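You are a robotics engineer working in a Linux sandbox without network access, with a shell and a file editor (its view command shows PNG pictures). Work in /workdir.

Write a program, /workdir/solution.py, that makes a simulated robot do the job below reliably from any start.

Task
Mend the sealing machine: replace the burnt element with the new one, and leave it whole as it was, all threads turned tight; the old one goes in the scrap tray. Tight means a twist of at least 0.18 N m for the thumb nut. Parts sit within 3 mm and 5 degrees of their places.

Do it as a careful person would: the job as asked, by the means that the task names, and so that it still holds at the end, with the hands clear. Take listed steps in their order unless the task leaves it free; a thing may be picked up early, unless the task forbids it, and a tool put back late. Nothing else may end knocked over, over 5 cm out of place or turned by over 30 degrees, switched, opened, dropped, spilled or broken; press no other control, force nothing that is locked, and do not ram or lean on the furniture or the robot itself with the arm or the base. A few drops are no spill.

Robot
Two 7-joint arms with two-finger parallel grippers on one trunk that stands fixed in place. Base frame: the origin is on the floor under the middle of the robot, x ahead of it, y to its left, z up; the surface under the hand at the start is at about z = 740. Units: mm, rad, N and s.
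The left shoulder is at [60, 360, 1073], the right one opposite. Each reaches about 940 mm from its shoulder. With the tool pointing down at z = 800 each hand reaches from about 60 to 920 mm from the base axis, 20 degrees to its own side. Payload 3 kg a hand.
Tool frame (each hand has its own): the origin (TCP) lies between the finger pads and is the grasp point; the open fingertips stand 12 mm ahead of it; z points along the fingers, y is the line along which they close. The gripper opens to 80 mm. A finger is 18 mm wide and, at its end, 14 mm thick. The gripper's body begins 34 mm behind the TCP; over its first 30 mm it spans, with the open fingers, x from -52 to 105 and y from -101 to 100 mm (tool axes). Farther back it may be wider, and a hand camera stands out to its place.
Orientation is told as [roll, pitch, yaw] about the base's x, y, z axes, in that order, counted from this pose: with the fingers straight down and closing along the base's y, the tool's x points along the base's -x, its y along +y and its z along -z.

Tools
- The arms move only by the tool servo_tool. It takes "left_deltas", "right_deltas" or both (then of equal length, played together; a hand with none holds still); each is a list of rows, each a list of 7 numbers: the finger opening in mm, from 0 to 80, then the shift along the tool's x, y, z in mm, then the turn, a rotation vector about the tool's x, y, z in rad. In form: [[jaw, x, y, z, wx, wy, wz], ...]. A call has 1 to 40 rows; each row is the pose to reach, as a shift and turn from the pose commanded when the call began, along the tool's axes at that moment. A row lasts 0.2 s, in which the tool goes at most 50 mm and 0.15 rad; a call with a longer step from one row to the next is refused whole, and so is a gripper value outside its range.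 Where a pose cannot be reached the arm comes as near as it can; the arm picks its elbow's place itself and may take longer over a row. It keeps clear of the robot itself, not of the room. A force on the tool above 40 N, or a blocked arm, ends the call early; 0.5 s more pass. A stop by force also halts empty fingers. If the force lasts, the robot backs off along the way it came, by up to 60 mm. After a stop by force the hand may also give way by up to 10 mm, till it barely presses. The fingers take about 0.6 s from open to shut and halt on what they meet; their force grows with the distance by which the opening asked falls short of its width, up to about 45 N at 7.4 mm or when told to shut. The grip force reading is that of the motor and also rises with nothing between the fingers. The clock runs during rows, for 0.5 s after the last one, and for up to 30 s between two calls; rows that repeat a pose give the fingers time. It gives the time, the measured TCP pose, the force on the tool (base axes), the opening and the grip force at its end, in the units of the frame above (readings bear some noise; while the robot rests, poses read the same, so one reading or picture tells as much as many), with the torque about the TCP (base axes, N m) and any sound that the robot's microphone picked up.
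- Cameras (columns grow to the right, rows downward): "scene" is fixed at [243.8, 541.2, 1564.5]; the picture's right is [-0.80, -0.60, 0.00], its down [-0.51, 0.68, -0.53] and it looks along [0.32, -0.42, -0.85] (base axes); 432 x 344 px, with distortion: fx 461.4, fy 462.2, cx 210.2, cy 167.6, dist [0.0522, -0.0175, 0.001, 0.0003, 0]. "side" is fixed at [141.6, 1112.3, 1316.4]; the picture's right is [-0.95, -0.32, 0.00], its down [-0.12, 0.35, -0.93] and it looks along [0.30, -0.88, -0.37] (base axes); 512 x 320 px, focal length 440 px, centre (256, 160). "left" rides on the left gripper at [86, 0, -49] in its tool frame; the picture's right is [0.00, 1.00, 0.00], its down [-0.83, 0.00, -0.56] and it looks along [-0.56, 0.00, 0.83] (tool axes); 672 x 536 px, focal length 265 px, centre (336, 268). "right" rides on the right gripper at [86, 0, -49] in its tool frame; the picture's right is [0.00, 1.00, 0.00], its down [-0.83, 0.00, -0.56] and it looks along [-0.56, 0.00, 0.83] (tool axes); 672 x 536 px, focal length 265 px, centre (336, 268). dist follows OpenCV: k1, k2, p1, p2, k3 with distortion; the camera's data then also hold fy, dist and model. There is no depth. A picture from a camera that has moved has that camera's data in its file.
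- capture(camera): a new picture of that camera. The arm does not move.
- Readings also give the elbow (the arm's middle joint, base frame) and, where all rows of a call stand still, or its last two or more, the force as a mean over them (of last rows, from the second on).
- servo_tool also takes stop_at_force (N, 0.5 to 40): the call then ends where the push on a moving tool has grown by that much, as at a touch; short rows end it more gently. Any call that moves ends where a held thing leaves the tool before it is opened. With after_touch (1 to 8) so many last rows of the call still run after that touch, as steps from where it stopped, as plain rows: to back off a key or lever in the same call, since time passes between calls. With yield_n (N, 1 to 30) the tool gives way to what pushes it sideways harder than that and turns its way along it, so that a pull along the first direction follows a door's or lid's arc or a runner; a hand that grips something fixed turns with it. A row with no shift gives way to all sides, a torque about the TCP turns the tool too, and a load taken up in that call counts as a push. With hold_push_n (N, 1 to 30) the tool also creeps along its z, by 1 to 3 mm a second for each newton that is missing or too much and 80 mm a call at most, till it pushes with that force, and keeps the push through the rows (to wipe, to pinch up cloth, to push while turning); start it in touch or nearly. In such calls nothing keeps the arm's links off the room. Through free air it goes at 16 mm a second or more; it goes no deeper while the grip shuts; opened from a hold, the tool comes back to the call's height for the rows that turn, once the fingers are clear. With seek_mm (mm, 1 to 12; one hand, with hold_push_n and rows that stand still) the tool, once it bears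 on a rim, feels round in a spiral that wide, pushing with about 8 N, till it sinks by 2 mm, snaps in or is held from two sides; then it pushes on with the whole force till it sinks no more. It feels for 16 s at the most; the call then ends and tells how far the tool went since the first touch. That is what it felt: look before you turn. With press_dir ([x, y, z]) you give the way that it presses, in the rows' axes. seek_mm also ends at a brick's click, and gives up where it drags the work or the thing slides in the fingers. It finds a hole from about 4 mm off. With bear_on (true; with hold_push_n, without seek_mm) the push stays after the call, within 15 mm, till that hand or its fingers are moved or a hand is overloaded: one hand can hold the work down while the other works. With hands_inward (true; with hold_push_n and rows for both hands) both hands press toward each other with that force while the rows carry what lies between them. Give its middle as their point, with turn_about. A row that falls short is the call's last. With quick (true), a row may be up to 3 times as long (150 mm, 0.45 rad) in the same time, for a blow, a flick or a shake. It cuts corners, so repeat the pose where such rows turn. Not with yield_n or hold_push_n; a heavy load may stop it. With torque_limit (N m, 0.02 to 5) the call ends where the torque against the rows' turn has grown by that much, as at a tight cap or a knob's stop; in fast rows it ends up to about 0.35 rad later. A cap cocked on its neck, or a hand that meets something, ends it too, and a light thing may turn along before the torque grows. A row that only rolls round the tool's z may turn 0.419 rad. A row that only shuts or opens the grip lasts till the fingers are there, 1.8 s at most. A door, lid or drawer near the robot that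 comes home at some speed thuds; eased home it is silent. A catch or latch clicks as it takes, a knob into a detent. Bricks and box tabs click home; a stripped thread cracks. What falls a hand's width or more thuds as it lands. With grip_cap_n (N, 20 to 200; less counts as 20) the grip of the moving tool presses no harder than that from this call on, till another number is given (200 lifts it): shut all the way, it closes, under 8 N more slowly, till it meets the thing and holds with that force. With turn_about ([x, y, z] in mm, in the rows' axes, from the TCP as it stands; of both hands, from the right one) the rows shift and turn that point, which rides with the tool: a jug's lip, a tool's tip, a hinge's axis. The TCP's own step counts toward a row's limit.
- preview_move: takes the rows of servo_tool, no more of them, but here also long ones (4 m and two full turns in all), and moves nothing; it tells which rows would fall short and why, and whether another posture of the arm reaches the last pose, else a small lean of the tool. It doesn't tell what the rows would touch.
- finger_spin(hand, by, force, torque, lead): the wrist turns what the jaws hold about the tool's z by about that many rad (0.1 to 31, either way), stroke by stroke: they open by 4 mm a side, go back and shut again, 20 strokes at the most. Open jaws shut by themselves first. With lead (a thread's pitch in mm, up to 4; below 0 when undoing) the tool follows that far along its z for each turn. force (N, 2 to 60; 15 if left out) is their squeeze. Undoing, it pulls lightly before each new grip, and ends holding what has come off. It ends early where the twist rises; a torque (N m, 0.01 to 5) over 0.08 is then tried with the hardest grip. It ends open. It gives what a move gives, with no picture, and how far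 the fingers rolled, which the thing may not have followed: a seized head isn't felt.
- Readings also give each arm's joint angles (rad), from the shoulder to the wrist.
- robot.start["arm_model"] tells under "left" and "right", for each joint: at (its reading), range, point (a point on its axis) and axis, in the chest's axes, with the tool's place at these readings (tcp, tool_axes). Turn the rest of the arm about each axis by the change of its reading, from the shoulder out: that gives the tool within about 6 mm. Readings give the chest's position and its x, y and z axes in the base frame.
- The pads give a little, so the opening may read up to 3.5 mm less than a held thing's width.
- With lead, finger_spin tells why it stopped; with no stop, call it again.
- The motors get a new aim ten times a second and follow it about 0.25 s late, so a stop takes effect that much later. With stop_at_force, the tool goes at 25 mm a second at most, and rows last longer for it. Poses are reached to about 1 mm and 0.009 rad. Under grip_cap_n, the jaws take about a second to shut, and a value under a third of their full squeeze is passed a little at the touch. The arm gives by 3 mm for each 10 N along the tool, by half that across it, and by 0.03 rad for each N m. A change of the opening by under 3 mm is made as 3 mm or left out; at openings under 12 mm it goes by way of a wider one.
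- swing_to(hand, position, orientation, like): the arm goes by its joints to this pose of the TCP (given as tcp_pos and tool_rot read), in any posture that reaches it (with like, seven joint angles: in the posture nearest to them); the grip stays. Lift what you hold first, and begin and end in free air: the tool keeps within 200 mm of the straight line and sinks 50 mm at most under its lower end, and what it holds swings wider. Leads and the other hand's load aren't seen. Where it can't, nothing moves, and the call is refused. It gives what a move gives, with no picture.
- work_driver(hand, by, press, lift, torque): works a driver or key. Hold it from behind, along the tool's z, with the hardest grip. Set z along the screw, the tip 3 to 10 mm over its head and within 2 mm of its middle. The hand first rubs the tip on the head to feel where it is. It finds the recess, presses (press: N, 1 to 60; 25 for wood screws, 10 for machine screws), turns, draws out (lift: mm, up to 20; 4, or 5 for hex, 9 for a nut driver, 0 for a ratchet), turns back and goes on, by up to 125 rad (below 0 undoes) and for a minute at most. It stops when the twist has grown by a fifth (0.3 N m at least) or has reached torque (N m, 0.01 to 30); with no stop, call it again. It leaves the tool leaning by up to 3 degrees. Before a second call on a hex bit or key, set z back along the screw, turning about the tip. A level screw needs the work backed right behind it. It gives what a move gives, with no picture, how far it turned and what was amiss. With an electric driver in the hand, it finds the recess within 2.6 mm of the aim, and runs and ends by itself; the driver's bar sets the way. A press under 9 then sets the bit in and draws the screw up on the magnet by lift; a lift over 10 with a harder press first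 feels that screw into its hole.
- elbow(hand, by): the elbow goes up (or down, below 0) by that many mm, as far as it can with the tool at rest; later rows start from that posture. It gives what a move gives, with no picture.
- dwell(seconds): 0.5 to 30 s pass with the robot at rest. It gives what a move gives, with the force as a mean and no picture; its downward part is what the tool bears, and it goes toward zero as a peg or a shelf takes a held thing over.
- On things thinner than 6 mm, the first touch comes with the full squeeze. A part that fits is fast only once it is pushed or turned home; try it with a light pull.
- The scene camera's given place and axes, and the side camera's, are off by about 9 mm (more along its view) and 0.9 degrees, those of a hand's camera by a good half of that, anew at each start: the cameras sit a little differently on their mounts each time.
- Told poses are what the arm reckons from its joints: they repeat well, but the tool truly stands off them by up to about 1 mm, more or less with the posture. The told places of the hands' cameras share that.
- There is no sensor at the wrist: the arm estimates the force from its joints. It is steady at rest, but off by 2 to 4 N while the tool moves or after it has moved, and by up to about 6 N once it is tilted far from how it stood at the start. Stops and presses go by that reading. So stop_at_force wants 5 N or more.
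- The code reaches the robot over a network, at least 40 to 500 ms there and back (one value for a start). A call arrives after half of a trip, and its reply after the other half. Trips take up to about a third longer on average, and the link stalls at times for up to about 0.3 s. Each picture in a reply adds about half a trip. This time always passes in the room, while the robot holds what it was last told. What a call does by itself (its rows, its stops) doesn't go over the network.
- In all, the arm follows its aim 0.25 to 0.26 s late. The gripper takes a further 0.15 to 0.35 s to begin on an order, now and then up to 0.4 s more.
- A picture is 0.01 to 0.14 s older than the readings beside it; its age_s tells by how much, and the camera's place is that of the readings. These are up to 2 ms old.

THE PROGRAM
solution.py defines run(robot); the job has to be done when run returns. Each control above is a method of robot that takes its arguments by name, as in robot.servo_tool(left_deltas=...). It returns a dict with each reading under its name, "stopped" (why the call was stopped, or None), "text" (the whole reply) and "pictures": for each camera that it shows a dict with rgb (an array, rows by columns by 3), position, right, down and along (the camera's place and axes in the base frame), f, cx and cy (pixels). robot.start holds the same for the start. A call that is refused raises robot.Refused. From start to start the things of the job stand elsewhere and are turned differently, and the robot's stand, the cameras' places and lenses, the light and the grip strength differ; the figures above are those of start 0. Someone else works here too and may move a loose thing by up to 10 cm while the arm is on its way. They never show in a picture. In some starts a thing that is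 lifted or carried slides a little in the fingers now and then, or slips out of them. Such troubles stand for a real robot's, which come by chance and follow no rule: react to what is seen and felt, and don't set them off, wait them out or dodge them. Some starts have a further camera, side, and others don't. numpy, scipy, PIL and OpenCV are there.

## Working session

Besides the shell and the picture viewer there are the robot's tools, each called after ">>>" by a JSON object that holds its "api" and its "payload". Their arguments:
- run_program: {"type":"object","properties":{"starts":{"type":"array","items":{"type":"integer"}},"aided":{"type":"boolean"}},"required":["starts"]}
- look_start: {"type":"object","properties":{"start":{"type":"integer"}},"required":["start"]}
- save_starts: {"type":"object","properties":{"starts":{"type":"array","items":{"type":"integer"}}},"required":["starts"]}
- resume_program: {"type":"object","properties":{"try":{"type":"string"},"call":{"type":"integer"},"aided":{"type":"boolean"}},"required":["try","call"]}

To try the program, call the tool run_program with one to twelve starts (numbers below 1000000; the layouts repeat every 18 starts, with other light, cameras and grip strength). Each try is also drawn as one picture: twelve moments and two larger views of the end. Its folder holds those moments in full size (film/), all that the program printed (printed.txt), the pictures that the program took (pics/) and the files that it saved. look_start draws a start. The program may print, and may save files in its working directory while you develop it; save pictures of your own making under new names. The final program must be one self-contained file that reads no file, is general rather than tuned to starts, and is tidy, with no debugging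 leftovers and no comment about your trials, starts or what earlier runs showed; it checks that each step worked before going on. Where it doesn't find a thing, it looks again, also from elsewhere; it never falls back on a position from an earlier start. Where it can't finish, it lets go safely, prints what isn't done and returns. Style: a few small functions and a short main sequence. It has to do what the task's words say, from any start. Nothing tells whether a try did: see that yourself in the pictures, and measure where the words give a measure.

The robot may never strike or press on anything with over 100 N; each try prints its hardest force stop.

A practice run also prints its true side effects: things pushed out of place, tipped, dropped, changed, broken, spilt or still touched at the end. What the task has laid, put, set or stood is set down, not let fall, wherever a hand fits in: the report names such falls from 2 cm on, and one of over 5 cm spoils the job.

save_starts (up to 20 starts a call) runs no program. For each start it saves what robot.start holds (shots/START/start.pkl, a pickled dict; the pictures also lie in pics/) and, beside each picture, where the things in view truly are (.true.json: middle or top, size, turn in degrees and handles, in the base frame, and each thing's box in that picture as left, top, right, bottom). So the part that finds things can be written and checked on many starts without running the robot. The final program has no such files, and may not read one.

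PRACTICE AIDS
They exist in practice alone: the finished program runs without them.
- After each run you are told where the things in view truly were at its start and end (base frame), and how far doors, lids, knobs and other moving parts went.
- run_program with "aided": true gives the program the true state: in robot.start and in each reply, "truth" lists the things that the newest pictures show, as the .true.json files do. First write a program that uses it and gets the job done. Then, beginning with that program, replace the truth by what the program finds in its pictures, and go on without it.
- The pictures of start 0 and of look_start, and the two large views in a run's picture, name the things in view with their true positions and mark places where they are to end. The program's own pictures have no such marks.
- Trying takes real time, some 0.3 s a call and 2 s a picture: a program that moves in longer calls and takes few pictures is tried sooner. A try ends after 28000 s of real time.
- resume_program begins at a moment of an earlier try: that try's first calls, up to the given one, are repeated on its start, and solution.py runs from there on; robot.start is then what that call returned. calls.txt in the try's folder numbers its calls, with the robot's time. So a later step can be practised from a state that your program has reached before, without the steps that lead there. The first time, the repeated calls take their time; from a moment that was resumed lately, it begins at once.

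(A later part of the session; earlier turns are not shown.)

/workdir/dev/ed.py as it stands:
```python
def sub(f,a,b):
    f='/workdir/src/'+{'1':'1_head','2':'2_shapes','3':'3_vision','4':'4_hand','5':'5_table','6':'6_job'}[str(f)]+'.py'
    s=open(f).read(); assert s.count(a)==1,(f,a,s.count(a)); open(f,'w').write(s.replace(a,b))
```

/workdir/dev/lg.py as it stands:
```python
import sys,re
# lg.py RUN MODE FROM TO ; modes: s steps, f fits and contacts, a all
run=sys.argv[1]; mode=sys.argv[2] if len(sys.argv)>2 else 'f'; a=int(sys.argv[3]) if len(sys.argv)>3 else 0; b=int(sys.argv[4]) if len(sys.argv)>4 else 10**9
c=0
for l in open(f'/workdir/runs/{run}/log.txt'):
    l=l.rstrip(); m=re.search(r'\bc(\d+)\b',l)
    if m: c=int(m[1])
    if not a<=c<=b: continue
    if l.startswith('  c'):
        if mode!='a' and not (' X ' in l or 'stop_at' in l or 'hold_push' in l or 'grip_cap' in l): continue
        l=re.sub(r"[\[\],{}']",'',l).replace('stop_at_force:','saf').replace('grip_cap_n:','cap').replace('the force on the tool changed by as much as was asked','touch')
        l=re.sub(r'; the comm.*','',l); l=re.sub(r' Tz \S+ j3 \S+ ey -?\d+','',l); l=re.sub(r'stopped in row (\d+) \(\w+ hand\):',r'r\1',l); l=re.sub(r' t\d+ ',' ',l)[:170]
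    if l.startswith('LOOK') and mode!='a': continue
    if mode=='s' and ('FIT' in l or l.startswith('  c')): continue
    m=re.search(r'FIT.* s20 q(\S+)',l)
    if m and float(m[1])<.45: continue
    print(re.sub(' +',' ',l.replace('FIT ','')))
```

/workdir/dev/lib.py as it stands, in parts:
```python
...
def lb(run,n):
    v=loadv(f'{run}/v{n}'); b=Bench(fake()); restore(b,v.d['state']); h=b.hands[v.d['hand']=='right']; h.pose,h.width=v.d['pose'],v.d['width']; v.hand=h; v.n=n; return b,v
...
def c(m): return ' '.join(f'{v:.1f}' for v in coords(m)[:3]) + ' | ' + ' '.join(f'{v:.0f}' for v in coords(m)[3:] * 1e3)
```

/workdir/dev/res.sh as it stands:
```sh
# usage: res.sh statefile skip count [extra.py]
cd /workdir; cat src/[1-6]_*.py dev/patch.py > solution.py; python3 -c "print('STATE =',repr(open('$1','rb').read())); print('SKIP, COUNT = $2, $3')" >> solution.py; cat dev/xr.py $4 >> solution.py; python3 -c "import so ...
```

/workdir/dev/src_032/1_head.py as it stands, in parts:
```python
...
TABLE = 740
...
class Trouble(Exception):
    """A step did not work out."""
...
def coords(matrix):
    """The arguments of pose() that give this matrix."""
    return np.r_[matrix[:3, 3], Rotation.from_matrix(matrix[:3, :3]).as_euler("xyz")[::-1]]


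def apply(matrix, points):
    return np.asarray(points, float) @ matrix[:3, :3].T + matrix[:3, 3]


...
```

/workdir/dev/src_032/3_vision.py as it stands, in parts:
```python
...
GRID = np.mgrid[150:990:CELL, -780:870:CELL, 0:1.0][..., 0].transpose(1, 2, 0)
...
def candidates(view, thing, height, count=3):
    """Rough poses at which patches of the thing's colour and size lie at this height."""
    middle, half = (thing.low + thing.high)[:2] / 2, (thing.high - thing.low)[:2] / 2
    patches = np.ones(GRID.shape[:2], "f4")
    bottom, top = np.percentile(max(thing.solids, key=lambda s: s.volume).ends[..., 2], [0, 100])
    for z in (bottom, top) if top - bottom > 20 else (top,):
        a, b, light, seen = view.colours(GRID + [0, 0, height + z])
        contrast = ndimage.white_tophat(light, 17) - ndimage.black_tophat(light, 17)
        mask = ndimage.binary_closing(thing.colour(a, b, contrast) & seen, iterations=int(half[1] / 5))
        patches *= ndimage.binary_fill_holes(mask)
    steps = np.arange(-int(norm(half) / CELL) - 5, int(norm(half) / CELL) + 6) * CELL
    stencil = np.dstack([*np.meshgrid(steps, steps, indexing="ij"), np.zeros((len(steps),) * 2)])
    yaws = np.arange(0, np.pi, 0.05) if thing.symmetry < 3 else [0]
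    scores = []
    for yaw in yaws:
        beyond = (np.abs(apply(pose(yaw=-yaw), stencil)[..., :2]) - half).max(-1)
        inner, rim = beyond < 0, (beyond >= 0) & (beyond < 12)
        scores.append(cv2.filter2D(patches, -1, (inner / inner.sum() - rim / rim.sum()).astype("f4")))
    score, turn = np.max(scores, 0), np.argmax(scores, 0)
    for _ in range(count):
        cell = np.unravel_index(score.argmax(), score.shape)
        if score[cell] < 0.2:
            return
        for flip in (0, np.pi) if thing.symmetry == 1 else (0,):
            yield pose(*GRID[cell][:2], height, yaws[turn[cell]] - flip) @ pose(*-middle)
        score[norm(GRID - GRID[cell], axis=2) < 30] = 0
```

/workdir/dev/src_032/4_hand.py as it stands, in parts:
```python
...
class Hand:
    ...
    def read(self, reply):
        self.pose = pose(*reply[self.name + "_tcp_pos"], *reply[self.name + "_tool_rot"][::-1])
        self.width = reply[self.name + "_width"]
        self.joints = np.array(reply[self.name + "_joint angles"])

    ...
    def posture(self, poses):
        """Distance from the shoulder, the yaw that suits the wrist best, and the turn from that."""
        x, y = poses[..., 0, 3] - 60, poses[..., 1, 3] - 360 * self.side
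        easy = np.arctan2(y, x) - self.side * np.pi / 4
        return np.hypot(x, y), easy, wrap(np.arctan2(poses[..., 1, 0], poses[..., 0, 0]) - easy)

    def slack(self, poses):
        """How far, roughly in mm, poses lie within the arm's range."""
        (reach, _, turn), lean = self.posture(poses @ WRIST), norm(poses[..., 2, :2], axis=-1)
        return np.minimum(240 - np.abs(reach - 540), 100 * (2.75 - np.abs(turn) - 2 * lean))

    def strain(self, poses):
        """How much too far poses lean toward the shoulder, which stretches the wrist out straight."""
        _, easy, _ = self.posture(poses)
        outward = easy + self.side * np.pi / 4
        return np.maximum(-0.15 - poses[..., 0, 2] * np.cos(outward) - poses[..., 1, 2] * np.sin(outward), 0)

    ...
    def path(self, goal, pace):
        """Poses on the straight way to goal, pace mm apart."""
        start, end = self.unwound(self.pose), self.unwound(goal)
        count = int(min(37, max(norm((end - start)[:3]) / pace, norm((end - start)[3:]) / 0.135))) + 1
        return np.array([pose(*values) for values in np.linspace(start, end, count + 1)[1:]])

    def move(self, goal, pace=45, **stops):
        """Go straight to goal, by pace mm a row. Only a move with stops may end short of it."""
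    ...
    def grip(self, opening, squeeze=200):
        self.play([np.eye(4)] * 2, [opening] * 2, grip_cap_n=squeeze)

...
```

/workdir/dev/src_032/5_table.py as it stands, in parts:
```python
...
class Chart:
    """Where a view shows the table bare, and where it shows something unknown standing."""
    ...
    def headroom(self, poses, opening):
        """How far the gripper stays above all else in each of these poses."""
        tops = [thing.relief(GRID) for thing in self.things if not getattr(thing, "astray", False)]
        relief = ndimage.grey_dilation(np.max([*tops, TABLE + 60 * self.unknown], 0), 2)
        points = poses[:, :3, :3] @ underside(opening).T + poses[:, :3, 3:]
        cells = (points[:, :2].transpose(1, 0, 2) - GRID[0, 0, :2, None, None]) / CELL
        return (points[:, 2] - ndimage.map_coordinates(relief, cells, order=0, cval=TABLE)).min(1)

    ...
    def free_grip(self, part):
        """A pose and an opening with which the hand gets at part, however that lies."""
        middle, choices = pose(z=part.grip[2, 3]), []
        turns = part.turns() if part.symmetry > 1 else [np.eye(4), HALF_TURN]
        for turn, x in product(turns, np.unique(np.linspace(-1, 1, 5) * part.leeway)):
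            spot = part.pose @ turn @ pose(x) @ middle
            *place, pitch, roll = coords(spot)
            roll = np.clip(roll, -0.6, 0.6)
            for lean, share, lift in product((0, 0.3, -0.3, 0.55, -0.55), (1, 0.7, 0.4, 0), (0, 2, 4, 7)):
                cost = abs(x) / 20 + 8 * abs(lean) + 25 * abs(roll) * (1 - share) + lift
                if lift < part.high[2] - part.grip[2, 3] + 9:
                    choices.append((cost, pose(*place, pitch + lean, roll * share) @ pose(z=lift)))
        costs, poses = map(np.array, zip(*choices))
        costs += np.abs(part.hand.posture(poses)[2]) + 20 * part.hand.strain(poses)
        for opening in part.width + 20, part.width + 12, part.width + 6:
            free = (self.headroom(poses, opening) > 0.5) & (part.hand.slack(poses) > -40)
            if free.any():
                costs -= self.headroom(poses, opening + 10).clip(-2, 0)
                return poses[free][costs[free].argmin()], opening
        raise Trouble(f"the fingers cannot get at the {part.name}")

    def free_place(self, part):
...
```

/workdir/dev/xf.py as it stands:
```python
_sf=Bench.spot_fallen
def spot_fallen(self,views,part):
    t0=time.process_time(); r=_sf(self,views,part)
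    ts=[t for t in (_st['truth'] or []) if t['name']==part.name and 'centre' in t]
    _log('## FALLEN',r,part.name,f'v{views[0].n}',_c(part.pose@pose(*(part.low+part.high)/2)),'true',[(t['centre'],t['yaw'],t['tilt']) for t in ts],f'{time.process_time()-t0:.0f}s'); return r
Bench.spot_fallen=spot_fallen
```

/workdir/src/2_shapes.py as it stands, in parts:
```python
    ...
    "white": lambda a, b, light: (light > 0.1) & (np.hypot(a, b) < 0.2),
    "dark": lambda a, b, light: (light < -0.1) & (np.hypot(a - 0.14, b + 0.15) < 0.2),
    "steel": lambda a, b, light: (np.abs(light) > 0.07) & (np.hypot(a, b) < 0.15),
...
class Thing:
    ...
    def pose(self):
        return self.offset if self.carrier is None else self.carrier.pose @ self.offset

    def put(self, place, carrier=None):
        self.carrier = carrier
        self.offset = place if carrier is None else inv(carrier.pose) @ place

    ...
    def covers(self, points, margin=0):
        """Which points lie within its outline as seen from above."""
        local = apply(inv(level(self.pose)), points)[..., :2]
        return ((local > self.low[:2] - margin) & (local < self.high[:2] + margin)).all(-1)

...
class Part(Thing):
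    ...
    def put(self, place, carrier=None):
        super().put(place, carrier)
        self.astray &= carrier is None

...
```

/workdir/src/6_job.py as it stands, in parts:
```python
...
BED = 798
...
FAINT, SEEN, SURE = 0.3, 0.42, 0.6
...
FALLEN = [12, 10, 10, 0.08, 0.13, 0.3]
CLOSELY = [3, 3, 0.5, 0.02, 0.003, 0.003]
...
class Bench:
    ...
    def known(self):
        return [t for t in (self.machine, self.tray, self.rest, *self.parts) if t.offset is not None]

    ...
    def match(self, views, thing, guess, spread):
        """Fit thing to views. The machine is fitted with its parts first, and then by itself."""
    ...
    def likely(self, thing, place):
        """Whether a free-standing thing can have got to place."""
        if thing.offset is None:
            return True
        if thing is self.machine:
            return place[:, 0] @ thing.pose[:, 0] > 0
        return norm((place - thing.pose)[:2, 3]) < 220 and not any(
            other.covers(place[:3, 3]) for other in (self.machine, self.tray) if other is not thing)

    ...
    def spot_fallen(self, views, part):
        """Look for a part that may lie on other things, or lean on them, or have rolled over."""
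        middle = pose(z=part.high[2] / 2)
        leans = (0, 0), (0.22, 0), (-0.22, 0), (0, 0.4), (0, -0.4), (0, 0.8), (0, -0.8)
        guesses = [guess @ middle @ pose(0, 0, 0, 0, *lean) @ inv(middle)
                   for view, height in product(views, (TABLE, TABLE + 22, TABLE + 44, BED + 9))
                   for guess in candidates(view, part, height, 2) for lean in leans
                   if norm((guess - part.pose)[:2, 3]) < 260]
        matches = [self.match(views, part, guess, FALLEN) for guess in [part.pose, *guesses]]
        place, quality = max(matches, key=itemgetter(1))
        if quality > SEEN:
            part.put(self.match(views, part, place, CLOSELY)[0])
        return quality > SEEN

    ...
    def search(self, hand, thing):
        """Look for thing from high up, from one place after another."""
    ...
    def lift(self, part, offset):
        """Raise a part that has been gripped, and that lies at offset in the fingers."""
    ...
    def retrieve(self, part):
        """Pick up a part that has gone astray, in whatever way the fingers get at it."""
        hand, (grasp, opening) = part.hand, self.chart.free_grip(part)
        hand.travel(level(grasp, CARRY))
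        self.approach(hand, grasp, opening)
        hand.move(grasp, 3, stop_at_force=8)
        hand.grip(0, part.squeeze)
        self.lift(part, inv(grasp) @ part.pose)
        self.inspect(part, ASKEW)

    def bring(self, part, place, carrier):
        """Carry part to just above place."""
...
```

View /workdir/v.png

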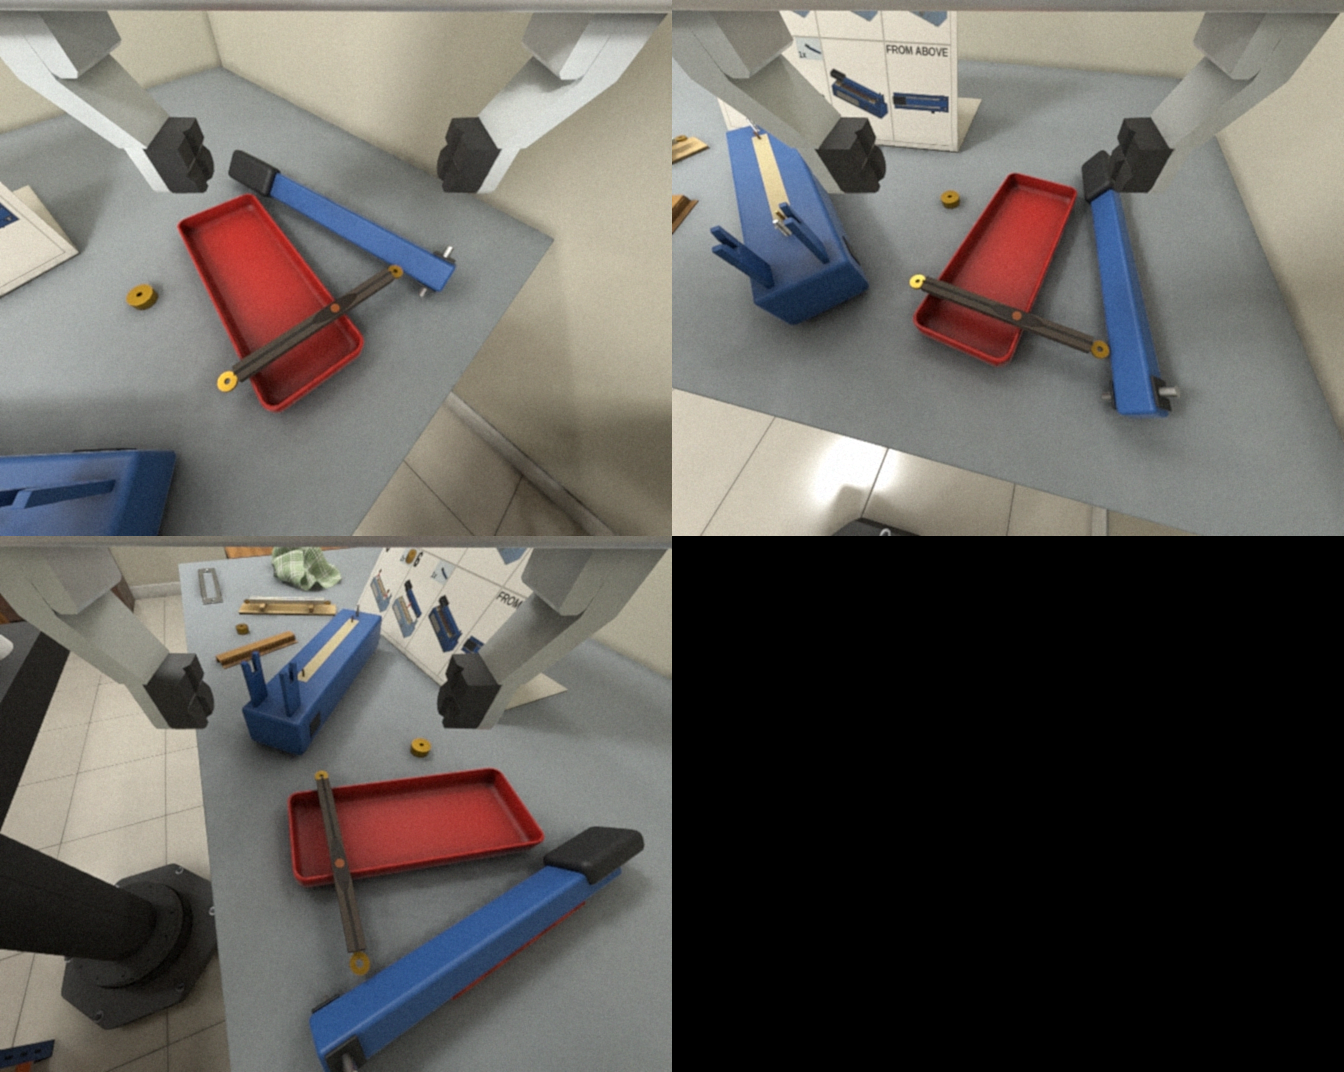

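```bash
cd /workdir; cat > dev/t10.py <<'E'
import os; os.environ['OMP_NUM_THREADS']='1'; os.environ['OPENBLAS_NUM_THREADS']='1'
exec(open('/workdir/dev/lib.py').read())
import re,time
from multiprocessing import Pool
cv2.setNumThreads(1)
def one(a):
    run,n,name=a
    b,v=lb(run,n); vs=[v]+[lb(run,n+k)[1] for k in (1,2)]
    st=v.d['state']
    if 'astray' in st:
        for p,x in zip(b.parts,st['astray']): p.astray=x
        part=[p for p in b.parts if p.astray and p.name==name][0]
    else: part=[p for p in b.parts if p.name==name and p.hand.name==v.d['hand']][0]
    t0=time.process_time(); r=b.spot_fallen(vs,part); dt=time.process_time()-t0
    ts=[t for w in vs[::-1] for t in (w.truth or []) if t['name']==name and 'centre' in t]
    mid=apply(part.pose,(part.low+part.high)/2)
    if not ts: return f'{run} v{n} {name} {r} {c(part.pose)} no truth'
    t=min(ts,key=lambda t:norm(mid-t['centre']))
    q=b.match(vs,part,part.pose,CLOSELY)[1] if r else 0
    return f"{run} v{n} {name} {r} q{q:.2f} err {mid-t['centre']} ypr {np.degrees(coords(part.pose)[3:]).round()} true z{t['centre'][2]} yaw {t['yaw']} tilt {t['tilt']} {dt:.0f}s"
jobs=[]
for d in sorted(glob.glob('/workdir/runs/'+sys.argv[1])):
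    run=d.split('/')[-1]; last=None
    if not os.path.exists(d+'/log.txt'): continue
    for name,n,tru in re.findall(r'## FALLEN \w+ (\w+ \w+) v(\d+).* true (.*\])',open(d+'/log.txt').read()):
        if tru!=last: jobs.append((run,int(n),name))
        last=tru
with Pool() as P:
    for r in P.imap(one,jobs): print(r)
E
cat > /tmp/e.py <<'E'
exec(open('/workdir/dev/ed.py').read())
sub(3,'''    score, turn = np.max(scores, 0), np.argmax(scores, 0)
''','''    score, turn = np.max(scores, 0), np.argmax(scores, 0)
    if thing.offset is not None:
        score[norm(GRID[..., :2] - thing.pose[:2, 3], axis=2) > 230] = 0
''')
sub(3,'''    """Rough poses at which patches of the thing's colour and size lie at this height."""''','''    """Rough poses at this height, not too far from its last, with patches of the thing's colour and size."""''')
sub(6,'''                   for guess in candidates(view, part, height, 2) for lean in leans
                   if norm((guess - part.pose)[:2, 3]) < 260]''','''                   for guess in candidates(view, part, height, 2) for lean in leans]''')
sub(6,'''        return norm((place - thing.pose)[:2, 3]) < 220 and not any(
            other.covers(place[:3, 3]) for other in (self.machine, self.tray) if other is not thing)''','''        return not any(other.covers(place[:3, 3]) for other in (self.machine, self.tray) if other is not thing)''')
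sub(2,'''    "dark": lambda a, b, light: (light < -0.1) & (np.hypot(a - 0.14, b + 0.15) < 0.2),''','''    "dark": lambda a, b, light: np.hypot(a - 0.14, b + 0.13) < np.where(light < -0.1, 0.2, 0.09),''')
E
python3 /tmp/e.py; time python3 dev/t10.py '0[23]*'
```

```text
Still running in the background as job /tmp/bash_jobs.1000/6508dc72649e (pid 7796).
```

```bash
cd /workdir; cat /tmp/bash_jobs.1000/6508dc72649e/stdout /tmp/bash_jobs.1000/6508dc72649e/stderr; ps aux | grep t10 | head; uptime
```

```text
agent     8059  0.0  0.0   4320  2700 ?        S    10:51   0:00 grep t10
 10:51:40 up 12:04,  0 users,  load average: 2.00, 1.99, 1.52
```

```bash
cd /workdir; grep -c "## FALLEN" runs/0[23]*/log.txt | grep -v ":0"; sleep 240; cat /tmp/bash_jobs.1000/6508dc72649e/stdout
```

```text
runs/026_start19/log.txt:2
runs/026_start20/log.txt:3
runs/026_start21/log.txt:4
runs/026_start24/log.txt:1
runs/026_start26/log.txt:6
runs/026_start33/log.txt:8
runs/028_start10/log.txt:1
runs/029_start10/log.txt:1
runs/030_start10/log.txt:1
runs/031_start10/log.txt:2
runs/032_start22/log.txt:9
runs/032_start23/log.txt:5
runs/032_start25/log.txt:14
runs/032_start28/log.txt:2
runs/032_start29/log.txt:9
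runs/032_start30/log.txt:3
```

```bash
cd /workdir; sleep 200; cat /tmp/bash_jobs.1000/6508dc72649e/stdout; ps aux | grep t10 | wc -l
```

```text
026_start19 v21 thumb nut True q0.79 err [ 0.38 -0.24  0.68] ypr [0. 0. 1.] true z746.0 yaw 76.0 tilt 0 10s
026_start19 v38 clamp frame True q0.65 err [-0.31 -0.99  0.47] ypr [113.   0.  25.] true z813.0 yaw -67.0 tilt 25 69s
026_start20 v22 thumb nut True q0.85 err [0.06 1.09 0.7 ] ypr [77. -1. -3.] true z746.0 yaw 31.0 tilt 0 11s
026_start20 v40 clamp frame True q0.72 err [ 0.26  0.64 -1.5 ] ypr [109.  -0.  -2.] true z745.0 yaw -71.0 tilt 0 88s
026_start20 v52 tape cover True q0.81 err [-1.    0.28  1.38] ypr [83. -0. -1.] true z746.0 yaw -98.0 tilt 0 47s
026_start21 v22 thumb nut True q0.93 err [ 0.61 -1.1   0.66] ypr [ 0. -1.  1.] true z746.0 yaw 62.0 tilt 0 10s
026_start21 v54 burnt element True q0.84 err [ 0.89 -0.99  0.7 ] ypr [81.  0. -0.] true z802.0 yaw -99.0 tilt 0 20s
026_start21 v110 press arm True q0.53 err [ 0.99 -1.8   0.56] ypr [-1.  1. 47.] true z761.0 yaw 179.0 tilt 51 79s
026_start21 v123 press arm True q0.47 err [ 0.67 -1.43  0.69] ypr [15.  1. 48.] true z761.0 yaw -165.0 tilt 51 81s
026_start24 v50 burnt element True q0.86 err [-1.21 -1.17  1.38] ypr [14.  0. -2.] true z748.0 yaw -166.0 tilt 0 36s
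026_start26 v45 burnt element True q0.90 err [-1.18 -0.3   0.23] ypr [150.   0.   0.] true z748.0 yaw -30.0 tilt 0 38s
026_start26 v67 new element True q0.61 err [-0.11 -0.62  0.75] ypr [10. -0. -2.] true z760.0 yaw 10.0 tilt 0 31s
026_start26 v85 tape cover True q0.91 err [-0.51 -0.47  0.84] ypr [86.  0.  0.] true z746.0 yaw -94.0 tilt 0 54s
026_start26 v110 clamp frame True q0.65 err [-0.26  0.76  0.79] ypr [-73.  -0.   0.] true z745.0 yaw -74.0 tilt 0 82s
026_start26 v150 press arm True q0.52 err [ 0.03 -0.79 -0.74] ypr [57.  4. 22.] true z841.0 yaw -123.0 tilt 24 62s
026_start26 v162 press arm True q0.58 err [-1.06 -0.11 -0.06] ypr [62.  1. 49.] true z761.0 yaw -118.0 tilt 51 79s
026_start33 v23 thumb nut True q0.90 err [ 0.71 -0.89  0.35] ypr [125.   1.  -2.] true z746.0 yaw 92.0 tilt 0 10s
026_start33 v52 burnt element True q0.65 err [-0.51 -0.41 -0.82] ypr [26.  3.  7.] true z744.0 yaw -154.0 tilt 180 36s
028_start10 v79 press arm False q0.00 err [ -7.35 -23.49 -72.3 ] ypr [78.  0.  0.] true z835.0 yaw -101.0 tilt 176 73s
029_start10 v16 press arm False q0.00 err [-1.28 11.53  2.04] ypr [20. -0. -0.] true z760.0 yaw -161.0 tilt 178 83s
030_start10 v9 press arm False q0.00 err [21.18 35.51  1.9 ] ypr [21. -0. -0.] true z760.0 yaw -161.0 tilt 178 83s
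031_start10 v9 press arm False q0.00 err [21.18 35.51  1.9 ] ypr [21. -0. -0.] true z760.0 yaw -161.0 tilt 178 83s
031_start10 v16 press arm False q0.00 err [ 4.93 -5.79  2.7 ] ypr [24.  0.  0.] true z760.0 yaw -156.0 tilt 178 92s
032_start22 v51 burnt element True q0.74 err [0.36 0.19 0.31] ypr [91.  3. -2.] true z775.0 yaw -90.0 tilt 4 34s
032_start22 v55 burnt element True q0.81 err [0.98 0.21 0.59] ypr [81. -0. -4.] true z769.0 yaw -100.0 tilt 0 37s
032_start23 v31 thumb nut True q0.96 err [ 0.61 -0.07  0.78] ypr [-0. -0.  0.] true z746.0 yaw 18.0 tilt 0 11s
032_start23 v66 new element True q0.83 err [1.04 0.5  0.91] ypr [160.  -0.  -1.] true z760.0 yaw -21.0 tilt 0 30s
032_start23 v95 clamp frame True q0.71 err [ 0.46  0.42 -0.86] ypr [137.  -3.  13.] true z758.0 yaw -43.0 tilt 13 76s
032_start23 v116 clamp frame True q0.74 err [ 1.13 -0.13 -0.01] ypr [111.   0.  -0.] true z745.0 yaw -69.0 tilt 0 77s
032_start25 v31 thumb nut True q0.85 err [-0.2  -0.27  0.7 ] ypr [-0. -1. -0.] true z746.0 yaw 69.0 tilt 0 11s
032_start25 v57 burnt element True q0.80 err [0.28 0.5  0.95] ypr [65.  0. -0.] true z802.0 yaw -115.0 tilt 0 19s
032_start25 v68 burnt element True q0.85 err [0.39 0.15 0.97] ypr [-2. -6.  1.] true z759.0 yaw 178.0 tilt 6 34s
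032_start25 v82 new element True q0.75 err [0.17 0.29 1.27] ypr [27.  0. -3.] true z744.0 yaw 27.0 tilt 0 32s
032_start25 v124 thumb nut True q0.94 err [0.46 0.1  0.7 ] ypr [-177.    1.   -0.] true z746.0 yaw 86.0 tilt 0 14s
032_start25 v153 press arm True q0.56 err [ 0.53 -0.6   0.34] ypr [ 23.   1. -49.] true z761.0 yaw -157.0 tilt 51 79s
032_start25 v166 press arm True q0.66 err [ 1.32 -0.09 -0.2 ] ypr [ 28.   1. -47.] true z761.0 yaw -152.0 tilt 51 86s
032_start25 v179 press arm True q0.61 err [ 0.1   0.17 -0.72] ypr [ 42.   1. -48.] true z761.0 yaw -138.0 tilt 51 82s
032_start25 v192 press arm True q0.60 err [ 0.13  0.13 -0.61] ypr [ 17.   1. -47.] true z761.0 yaw -163.0 tilt 51 87s
032_start25 v205 press arm True q0.62 err [ 1.03 -0.51 -0.9 ] ypr [ 35.   1. -48.] true z761.0 yaw -145.0 tilt 51 84s
032_start25 v218 press arm True q0.61 err [ 0.6  -0.1  -0.35] ypr [ 18.   1. -47.] true z761.0 yaw -162.0 tilt 51 85s
032_start25 v232 press arm True q0.75 err [ 0.9   0.27 -1.2 ] ypr [ 51.   1. -47.] true z761.0 yaw -128.0 tilt 51 79s
032_start25 v245 press arm True q0.71 err [ 0.42  0.28 -0.92] ypr [ 42.   1. -47.] true z761.0 yaw -138.0 tilt 51 86s
032_start25 v258 press arm True q0.57 err [ 0.75  0.14 -0.41] ypr [ 33.   1. -48.] true z761.0 yaw -146.0 tilt 51 93s
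032_start28 v24 thumb nut True q0.84 err [-0.77 -0.37  0.19] ypr [-0. -1.  1.] true z746.0 yaw 55.0 tilt 0 11s
032_start28 v67 new element True q0.83 err [ 0.03 -0.33  0.05] ypr [77.  3. -4.] true z808.0 yaw 77.0 tilt 4 19s
032_start29 v23 thumb nut True q0.54 err [ -39.01 -200.03  -11.67] ypr [-0. 13.  3.] true z809.0 yaw -100.0 tilt 0 5s
032_start29 v28 thumb nut True q0.85 err [-0.77  0.79  0.37] ypr [ 0. -1.  3.] true z809.0 yaw -105.0 tilt 0 17s
032_start29 v32 thumb nut True q0.80 err [-0.15  0.77  0.26] ypr [ 0. -1.  2.] true z809.0 yaw -105.0 tilt 0 16s
032_start29 v37 thumb nut True q0.85 err [-1.    0.27  0.1 ] ypr [0. 0. 1.] true z809.0 yaw -98.0 tilt 0 16s
032_start29 v42 thumb nut True q0.82 err [-0.62  0.65  0.42] ypr [ 0. -0.  2.] true z809.0 yaw -121.0 tilt 0 16s
032_start29 v48 thumb nut True q0.82 err [-0.31  1.13  0.18] ypr [ 0. -1.  1.] true z809.0 yaw -76.0 tilt 0 15s
032_start29 v53 thumb nut True q0.78 err [-0.09  0.28  0.71] ypr [-0. -1.  2.] true z809.0 yaw -49.0 tilt 0 16s
032_start29 v57 thumb nut True q0.80 err [-1.42  0.67  1.21] ypr [-0. -1.  1.] true z809.0 yaw -43.0 tilt 0 16s
032_start29 v61 thumb nut True q0.80 err [-0.45  1.17  0.95] ypr [-0. -2.  1.] true z809.0 yaw -42.0 tilt 0 15s
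032_start30 v37 clamp frame True q0.71 err [-0.33 -1.21  0.51] ypr [88. -0. -1.] true z745.0 yaw -92.0 tilt 0 94s
032_start30 v56 burnt element True q0.83 err [ 0.82 -1.16  1.06] ypr [68.  0. -1.] true z802.0 yaw -113.0 tilt 0 28s
032_start30 v72 new element True q0.82 err [-0.36 -0.83  0.62] ypr [2. 0. 1.] true z760.0 yaw 2.0 tilt 0 36s
1
```

```bash
cd /workdir; cat > /tmp/e.py <<'E'
exec(open('/workdir/dev/ed.py').read())
sub(6,'''        middle = pose(z=part.high[2] / 2)
        leans = (0, 0), (0.22, 0), (-0.22, 0), (0, 0.4), (0, -0.4), (0, 0.8), (0, -0.8)
        guesses = [guess @ middle @ pose(0, 0, 0, 0, *lean) @ inv(middle)
                   for view, height in product(views, (TABLE, TABLE + 22, TABLE + 44, BED + 9))
                   for guess in candidates(view, part, height, 2) for lean in leans]
        matches = [self.match(views, part, guess, FALLEN) for guess in [part.pose, *guesses]]
        place, quality = max(matches, key=itemgetter(1))
        if quality > SEEN:
''','''        middle, matches = pose(z=part.high[2] / 2), []
        guesses = [guess for view, height in product(views, (TABLE, TABLE + 22, TABLE + 44, BED + 9))
                   for guess in candidates(view, part, height, 2)]
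        for pitch, roll in (0, 0), (0.22, 0), (-0.22, 0), (0, 0.4), (0, -0.4), (0, 0.8), (0, -0.8):
            lean = middle @ pose(pitch=pitch, roll=roll) @ inv(middle)
            matches += [self.match(views, part, guess @ lean, FALLEN) for guess in [part.pose, *guesses]]
            place, quality = max(matches, key=itemgetter(1))
            if quality > SURE + 0.1:
                break
        if quality > SEEN:
''')
sub(4,'''        return np.minimum(240 - np.abs(reach - 540), 100 * (2.75 - np.abs(turn) - 2 * lean))
''','''        return np.min([240 - np.abs(reach - 540), 100 * (2.75 - np.abs(turn) - 2 * lean),
                       25 * (2.4 + self.side * turn)], 0)
''')
sub(5,'''        middle, choices = pose(z=part.grip[2, 3]), []
''','''        hand, middle, choices = part.hand, pose(z=part.grip[2, 3]), []
''')
sub(5,'''            roll = np.clip(roll, -0.6, 0.6)
''','''            roll = np.clip(roll, -0.7, 0.7)
''')
sub(5,'''25 * abs(roll) * (1 - share) + lift
''','''25 * abs(roll) * (1 - share) + abs(lift - 10 * abs(roll))
''')
sub(5,'''        costs += np.abs(part.hand.posture(poses)[2]) + 20 * part.hand.strain(poses)
        for opening in part.width + 20, part.width + 12, part.width + 6:
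            free = (self.headroom(poses, opening) > 0.5) & (part.hand.slack(poses) > -40)
            if free.any():
                costs -= self.headroom(poses, opening + 10).clip(-2, 0)
                return poses[free][costs[free].argmin()], opening
        raise Trouble(f"the fingers cannot get at the {part.name}")
''','''        costs += np.abs(hand.posture(poses)[2]) + 20 * hand.strain(poses) + 1000 * (hand.slack(poses) < -40)
        openings = part.width + np.array([20, 12, 6])
        costs = np.array([costs - opening / 3 + 1000 * (self.headroom(poses, opening) < 0.5)
                          - self.headroom(poses, opening + 10).clip(-2, 0) for opening in openings])
        if costs.min() > 500:
            raise Trouble(f"the fingers cannot get at the {part.name}")
        width, best = np.unravel_index(costs.argmin(), costs.shape)
        return poses[best], openings[width]
''')
sub(6,'''        hand.move(grasp, 3, stop_at_force=8)
        hand.grip(0, part.squeeze)
        self.lift(part, inv(grasp) @ part.pose)
''','''        hand.move(grasp, 3, stop_at_force=8)
        if norm((hand.pose - grasp)[:3, 3]) > 8:
            raise Trouble(f"the fingers did not get round the {part.name}")
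        hand.grip(0, part.squeeze)
        self.lift(part, inv(grasp) @ part.pose)
''')
E
python3 /tmp/e.py; cat > /tmp/a.py <<'E'
exec(open('/workdir/dev/lib.py').read())
import re
for run,n in [('032_start25',153),('032_start25',166),('032_start25',179),('026_start21',110),('026_start26',162),('032_start22',51),('032_start22',55),('032_start23',95),('026_start19',38)]:
    L=open(f'/workdir/runs/{run}/log.txt').read()
    b,v=lb(run,n+3); st=v.d['state']
    for p,x in zip(b.parts,st['astray']): p.astray=x
    part=[p for p in b.parts if p.astray and p.hand is v.hand][0]
    b0,v0=lb(run,n-1)
    for p,x in zip(b0.parts,st['astray']): p.astray=x
    m=re.search(r'## FALLEN True (\w+ \w+) v%d (\S+) (\S+) (\S+) \| (\S+) (\S+) (\S+)'%n,L)
    part=[p for p in b0.parts if p.name==m[1]][0]
    vals=np.array(list(map(float,m.groups()[1:])))/S
    part.put(pose(*vals)@pose(*-(part.low+part.high)/2)); part.astray=True
    ch=Chart(v0,b0.known())
    try:
        g,o=ch.free_grip(part); print(run,n,part.name,c(part.pose),'grasp in part',c(inv(part.pose)@g),o-part.width)
    except Trouble as e: print(run,n,e)
E
python3 /tmp/a.py
```

```text
032_start25 153 press arm 584.9 -348.2 745.7 | 395 20 -839 grasp in part -15.0 -2.4 31.6 | 0 0 349 12
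032_start25 166 press arm 737.6 -358.6 745.0 | 492 21 -819 grasp in part 0.0 -3.6 31.0 | -0 0 539 20
032_start25 179 press arm 715.1 -339.4 744.8 | 738 15 -833 grasp in part 0.0 -3.7 31.0 | 0 0 553 20Traceback (most recent call last):
  File "/tmp/a.py", line 7, in <module>
    part=[p for p in b.parts if p.astray and p.hand is v.hand][0]
         ~~~~~~~~~~~~~~~~~~~~~~~~~~~~~~~~~~~~~~~~~~~~~~~~~~~~~^^^
IndexError: list index out of range
```

```bash
cd /workdir; cat dev/sl.py; python3 dev/sl.py '0*' | tail -40
```

```text
import sys,re,glob,pickle
for f in sorted(glob.glob(f'/workdir/runs/{sys.argv[1]}/log.txt')):
    L=[l.rstrip() for l in open(f)]; step=''
    for i,l in enumerate(L):
        if re.match('== (park|scrap|refit|tighten|survey)',l): step=l
        if 'left the tool' in l and l.startswith('  c'):
            pos=re.search(r'\[([-0-9., ]+)\]',l)[1]; name=' '.join(step.split()[2:4]); tr=None
            for x in L[i:i+40]:
                m=re.match(r'LOOK v(\d+)',x)
                if m:
                    d=pickle.load(open(f.replace('log.txt',f'v{m[1]}.pkl'),'rb'))
                    tr=[(t['centre'],t['tilt']) for t in d['truth'] or [] if t['name']==name and 'centre' in t]
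                    if tr: break
            print(f.split('/')[-2],step[3:].split(' c')[0] if 0 else ' '.join(step.split()[1:4]),pos,'->',tr)
019_start0 park tape cover 445.8, 455.8, 900.3 -> [([428.0, 391.0, 750.0], 7)]
021_start0 park thumb nut 521.6, -70.4, 836.2 -> [([626.0, 138.0, 809.0], 0), ([520.0, -71.0, 815.0], 0)]
022_start0 refit press arm 657.1, -396.7, 841.5 -> [([650.0, -411.0, 761.0], 51)]
022_start1 park thumb nut 460.6, 352.7, 817.4 -> [([462.0, 355.0, 746.0], 0), ([394.0, -199.0, 746.0], 0)]
022_start3 refit thumb nut 396.4, -376.9, 836.7 -> [([628.0, 138.0, 809.0], 0), ([396.0, -376.0, 746.0], 0)]
023_start11 park clamp frame 493.4, 93.9, 831.5 -> [([488.0, 66.0, 805.0], 0)]
023_start9 park press arm 359.3, 34.2, 900.0 -> [([362.0, 28.0, 841.0], 22)]
023_start9 scrap burnt element 360.1, 70.9, 829.8 -> [([360.0, 41.0, 802.0], 0)]
024_start13 refit new element 542.9, 317.9, 874.7 -> [([556.0, 322.0, 760.0], 0)]
032_start23 park thumb nut 371.8, 468.8, 831.7 -> [([372.0, 472.0, 746.0], 0), ([692.0, -312.0, 746.0], 0)]
032_start23 refit new element 388.4, 348.6, 873.9 -> [([380.0, 350.0, 760.0], 0)]
032_start23 park clamp frame 609.0, 305.6, 846.7 -> [([618.0, 280.0, 745.0], 0)]
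032_start29 park thumb nut 414.2, -383.5, 899.8 -> [([448.0, -284.0, 809.0], 0), ([1068.0, -178.0, 13.0], 90)]
032_start29 park thumb nut 447.6, -284.3, 906.0 -> [([463.0, -277.0, 809.0], 0), ([1068.0, -178.0, 13.0], 90)]
032_start29 park thumb nut 456.7, -249.4, 902.8 -> [([479.0, -236.0, 809.0], 0), ([1068.0, -178.0, 13.0], 90)]
032_start29 park thumb nut 373.5, -178.8, 897.8 -> [([386.0, -168.0, 809.0], 0), ([1068.0, -178.0, 13.0], 90)]
032_start29 park thumb nut 576.5, -153.5, 901.5 -> [([538.0, -152.0, 809.0], 0), ([1068.0, -178.0, 13.0], 90)]
032_start29 park thumb nut 537.7, -151.5, 905.5 -> [([533.0, -138.0, 809.0], 0), ([1068.0, -178.0, 13.0], 90)]
032_start29 park thumb nut 531.6, -137.0, 905.0 -> [([521.0, -126.0, 809.0], 0), ([1068.0, -178.0, 13.0], 90)]
032_start29 park thumb nut 520.6, -124.6, 905.5 -> None
```

```bash
cd /workdir; cat > /tmp/e.py <<'E'
exec(open('/workdir/dev/ed.py').read())
sub(5,'''            roll = np.clip(roll, -0.7, 0.7)
            for lean, share, lift in product((0, 0.3, -0.3, 0.55, -0.55), (1, 0.7, 0.4, 0), (0, 2, 4, 7)):
                cost = abs(x) / 20 + 8 * abs(lean) + 25 * abs(roll) * (1 - share) + abs(lift - 10 * abs(roll))
                if lift < part.high[2] - part.grip[2, 3] + 9:
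                    choices.append((cost, pose(*place, pitch + lean, roll * share) @ pose(z=lift)))
''','''            tilts = np.sign(roll) * np.unique(np.minimum(abs(roll), [0, 0.12, 0.25, 0.4, 0.5, 0.6]))
            for lean, tilt, lift in product((0, 0.3, -0.3, 0.55, -0.55), tilts, (0, 2, 4, 7)):
                cost = abs(x) / 20 + 8 * abs(lean) + 30 * abs(roll - tilt) + abs(lift - 8 * abs(roll))
                if lift < part.high[2] - part.grip[2, 3] + 9:
                    choices.append((cost, pose(*place, pitch + lean, tilt) @ pose(z=lift)))
''')
E
python3 /tmp/e.py; cat > /tmp/a.py <<'E'
exec(open('/workdir/dev/lib.py').read())
import re
for run,n in [('032_start25',153),('032_start25',166),('032_start25',179),('032_start25',192),('032_start25',232),('026_start21',110),('026_start26',162),('026_start26',150),('032_start23',95),('026_start19',38)]:
    L=open(f'/workdir/runs/{run}/log.txt').read()
    b0,v0=lb(run,n-1)
    m=re.search(r'## FALLEN True (\w+ \w+) v%d (\S+) (\S+) (\S+) \| (\S+) (\S+) (\S+)'%n,L)
    part=[p for p in b0.parts if p.name==m[1]][0]
    vals=np.array(list(map(float,m.groups()[1:])))/S
    part.put(pose(*vals)@pose(*-(part.low+part.high)/2)); part.astray=True
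    ch=Chart(v0,b0.known())
    try:
        g,o=ch.free_grip(part); print(run,n,part.name,c(part.pose),'grasp in part',c(inv(part.pose)@g),o-part.width)
    except Trouble as e: print(run,n,e)
E
python3 /tmp/a.py; python3 dev/lg.py 032_start25 s 0 9999 | grep -n "press arm" | tail -30 | head -12; ls runs/032_start25/s*.pkl | sort -t s -k5 -n | tr '\n' ' '
```

```text
032_start25 153 press arm 584.9 -348.2 745.7 | 395 20 -839 grasp in part -15.0 -3.0 31.3 | 0 0 439 20
032_start25 166 press arm 737.6 -358.6 745.0 | 492 21 -819 grasp in part 0.0 -2.8 31.4 | -0 0 419 20
032_start25 179 press arm 715.1 -339.4 744.8 | 738 15 -833 grasp in part 0.0 -3.9 30.8 | 0 0 583 20
032_start25 192 press arm 778.5 -333.0 744.8 | 300 19 -826 grasp in part 0.0 -2.9 31.4 | 0 0 426 20
032_start25 232 press arm 706.2 -333.9 744.3 | 899 15 -829 grasp in part -0.0 -3.8 30.9 | 0 -0 579 20
026_start21 110 press arm 601.7 -420.1 750.5 | -13 18 829 grasp in part 0.0 5.2 29.7 | -0 0 -829 20
026_start26 162 press arm 726.4 -318.4 750.7 | 1077 17 889 grasp in part 0.0 2.7 31.5 | -0 -0 -389 20
026_start26 150 press arm 489.8 41.6 856.9 | 1001 72 -2770 grasp in part 0.0 -5.8 21.1 | 0 0 2170 20
237:== take press arm c1123 t2806 cpu626
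238:!! TROUBLE take the fingers did not get round the press arm
240:!! TROUBLE refit the fingers did not get round the press arm
242:== refit press arm c1132 t2822 cpu627
243:== park press arm c1132 t2822 cpu627
244:## FALLEN True press arm v232 684.9 -333.8 759.8 | 899 15 -829 true [([684.0, -334.0, 761.0], -128.0, 51)] 83s
245:== take press arm c1148 t2853 cpu711
246:== retrieve press arm c1148 t2853 cpu711
249:== set_down press arm c1158 t2902 cpu712
252:== take press arm c1184 t2955 cpu715
253:!! TROUBLE take the fingers did not get round the press arm
255:!! TROUBLE refit the fingers did not get round the press arm
runs/032_start25/s1007.pkl runs/032_start25/s1067.pkl runs/032_start25/s110.pkl runs/032_start25/s1132.pkl runs/032_start25/s1193.pkl runs/032_start25/s1251.pkl runs/032_start25/s146.pkl runs/032_start25/s183.pkl runs/032_start25/s214.pkl runs/032_start25/s250.pkl runs/032_start25/s27.pkl runs/032_start25/s272.pkl runs/032_start25/s321.pkl runs/032_start25/s364.pkl runs/032_start25/s392.pkl runs/032_start25/s475.pkl runs/032_start25/s510.pkl runs/032_start25/s549.pkl runs/032_start25/s597.pkl runs/032_start25/s607.pkl runs/032_start25/s608.pkl runs/032_start25/s63.pkl runs/032_start25/s698.pkl runs/032_start25/s724.pkl runs/032_start25/s748.pkl runs/032_start25/s774.pkl runs/032_start25/s835.pkl runs/032_start25/s891.pkl runs/032_start25/s951.pkl Traceback (most recent call last):
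  File "/tmp/a.py", line 7, in <module>
    part=[p for p in b0.parts if p.name==m[1]][0]
                                         ~^^^
TypeError: 'NoneType' object is not subscriptable
```

```bash
cd /workdir; grep -n "== refit press\|DROPPED press" runs/032_start25/log.txt | head -5; cat dev/xr.py; sh dev/res.sh runs/032_start25/s774.pkl 13 1 dev/xf.py
```

```text
1158:== refit press arm c748 t1870 cpu135
1194:## DROPPED press arm 526.0 -298.3 925.1 | 366 0 2
1199:== refit press arm c774 t1922 cpu136
1302:== refit press arm c835 t2069 cpu203
1402:== refit press arm c891 t2215 cpu281

# resume from a saved state: skip SKIP steps, do COUNT steps
def _restore(b):
    st=pickle.loads(STATE); _st['bench']=b
    who={'left':b.hands[0],'right':b.hands[1],'machine':b.machine,None:None}
    for t,(c,o) in zip(_all(b),st['things']): t.carrier=who[c]; t.offset=None if o is None else np.array(o)
    for h,(m,c,br,j) in zip(b.hands,st['hands']): h.mount,h.cast,h.bracket,h.jaw=np.array(m),np.array(c),np.array(br),j
    for p,a in zip(b.parts,st.get('astray',[False]*9)): p.astray=a
    for h,f in zip(b.hands,st.get('front',[[480,300,900],[480,-250,900]])): h.front=np.array(f)
    if any(p.astray for p in b.parts):
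        h=[p.hand for p in b.parts if p.astray][0]; b.withdraw(); b.chart=Chart(h.look(),b.known())
Bench.survey=_restore
_persist=persist; _k=[0]
def persist(action,*a,**k):
    if action.__name__ in ('park','scrap','refit','tighten'):
        _k[0]+=1
        if not SKIP<_k[0]<=SKIP+COUNT: return
    return _persist(action,*a,**k)
_run2=run
def run(robot):
    robot.start['pictures']={h:dict(position=[0,0,0],right=[1,0,0],down=[0,1,0],along=[0,0,1]) for h in ('left','right')}
    _run2(robot)
```

>>> {"api": "resume_program", "payload": {"try": "032_start25", "call": 774, "aided": true}}

```text
start 25: the program ran to its end; ended at 2210 s after 137 calls; force stops 0; side effects: none; picture: runs/033_start25/film.png
truly, at the start (base frame, mm): sealing machine middle [548.0, 14.0, 795.0], turned -115.0 degrees; new element middle [541.0, 326.0, 760.0], turned -4.0 degrees; tape cover middle [562.0, 30.0, 804.0], turned -115.0 degrees; clamp frame middle [562.0, 30.0, 805.0], turned -115.0 degrees; press arm middle [557.0, 18.0, 834.0], turned -115.0 degrees; thumb nut middle [612.0, 136.0, 809.0], turned -115.0 degrees; thumb nut middle [513.0, -77.0, 809.0], turned -115.0 degrees; burnt element middle [562.0, 30.0, 802.0], turned -115.0 degrees; scrap tray top [512.0, -224.0, 744.0], turned 88.0 degrees; spares rest middle [541.0, 326.0, 748.0], turned -94.0 degrees; scrap tray middle [512.0, -224.0, 752.0], turned -92.0 degrees; leaflet middle [806.0, 79.0, 873.0], turned -88.0 degrees
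truly, at the end (base frame, mm): sealing machine middle [546.0, 15.0, 795.0], turned -115.0 degrees; new element middle [561.0, 30.0, 802.0], turned -115.0 degrees; tape cover middle [561.0, 30.0, 804.0], turned -114.0 degrees; clamp frame middle [561.0, 30.0, 805.0], turned -115.0 degrees; press arm middle [554.0, 19.0, 834.0], turned -115.0 degrees; thumb nut middle [609.0, 137.0, 809.0], turned -8.0 degrees; thumb nut middle [511.0, -76.0, 808.0], turned 26.0 degrees; burnt element middle [526.0, -224.0, 748.0], turned 180.0 degrees; scrap tray top [512.0, -222.0, 744.0], turned 89.0 degrees; spares rest middle [541.0, 326.0, 748.0], turned -94.0 degrees; scrap tray middle [512.0, -222.0, 752.0], turned -91.0 degrees
Trying again: the press arm does not sit right.
```

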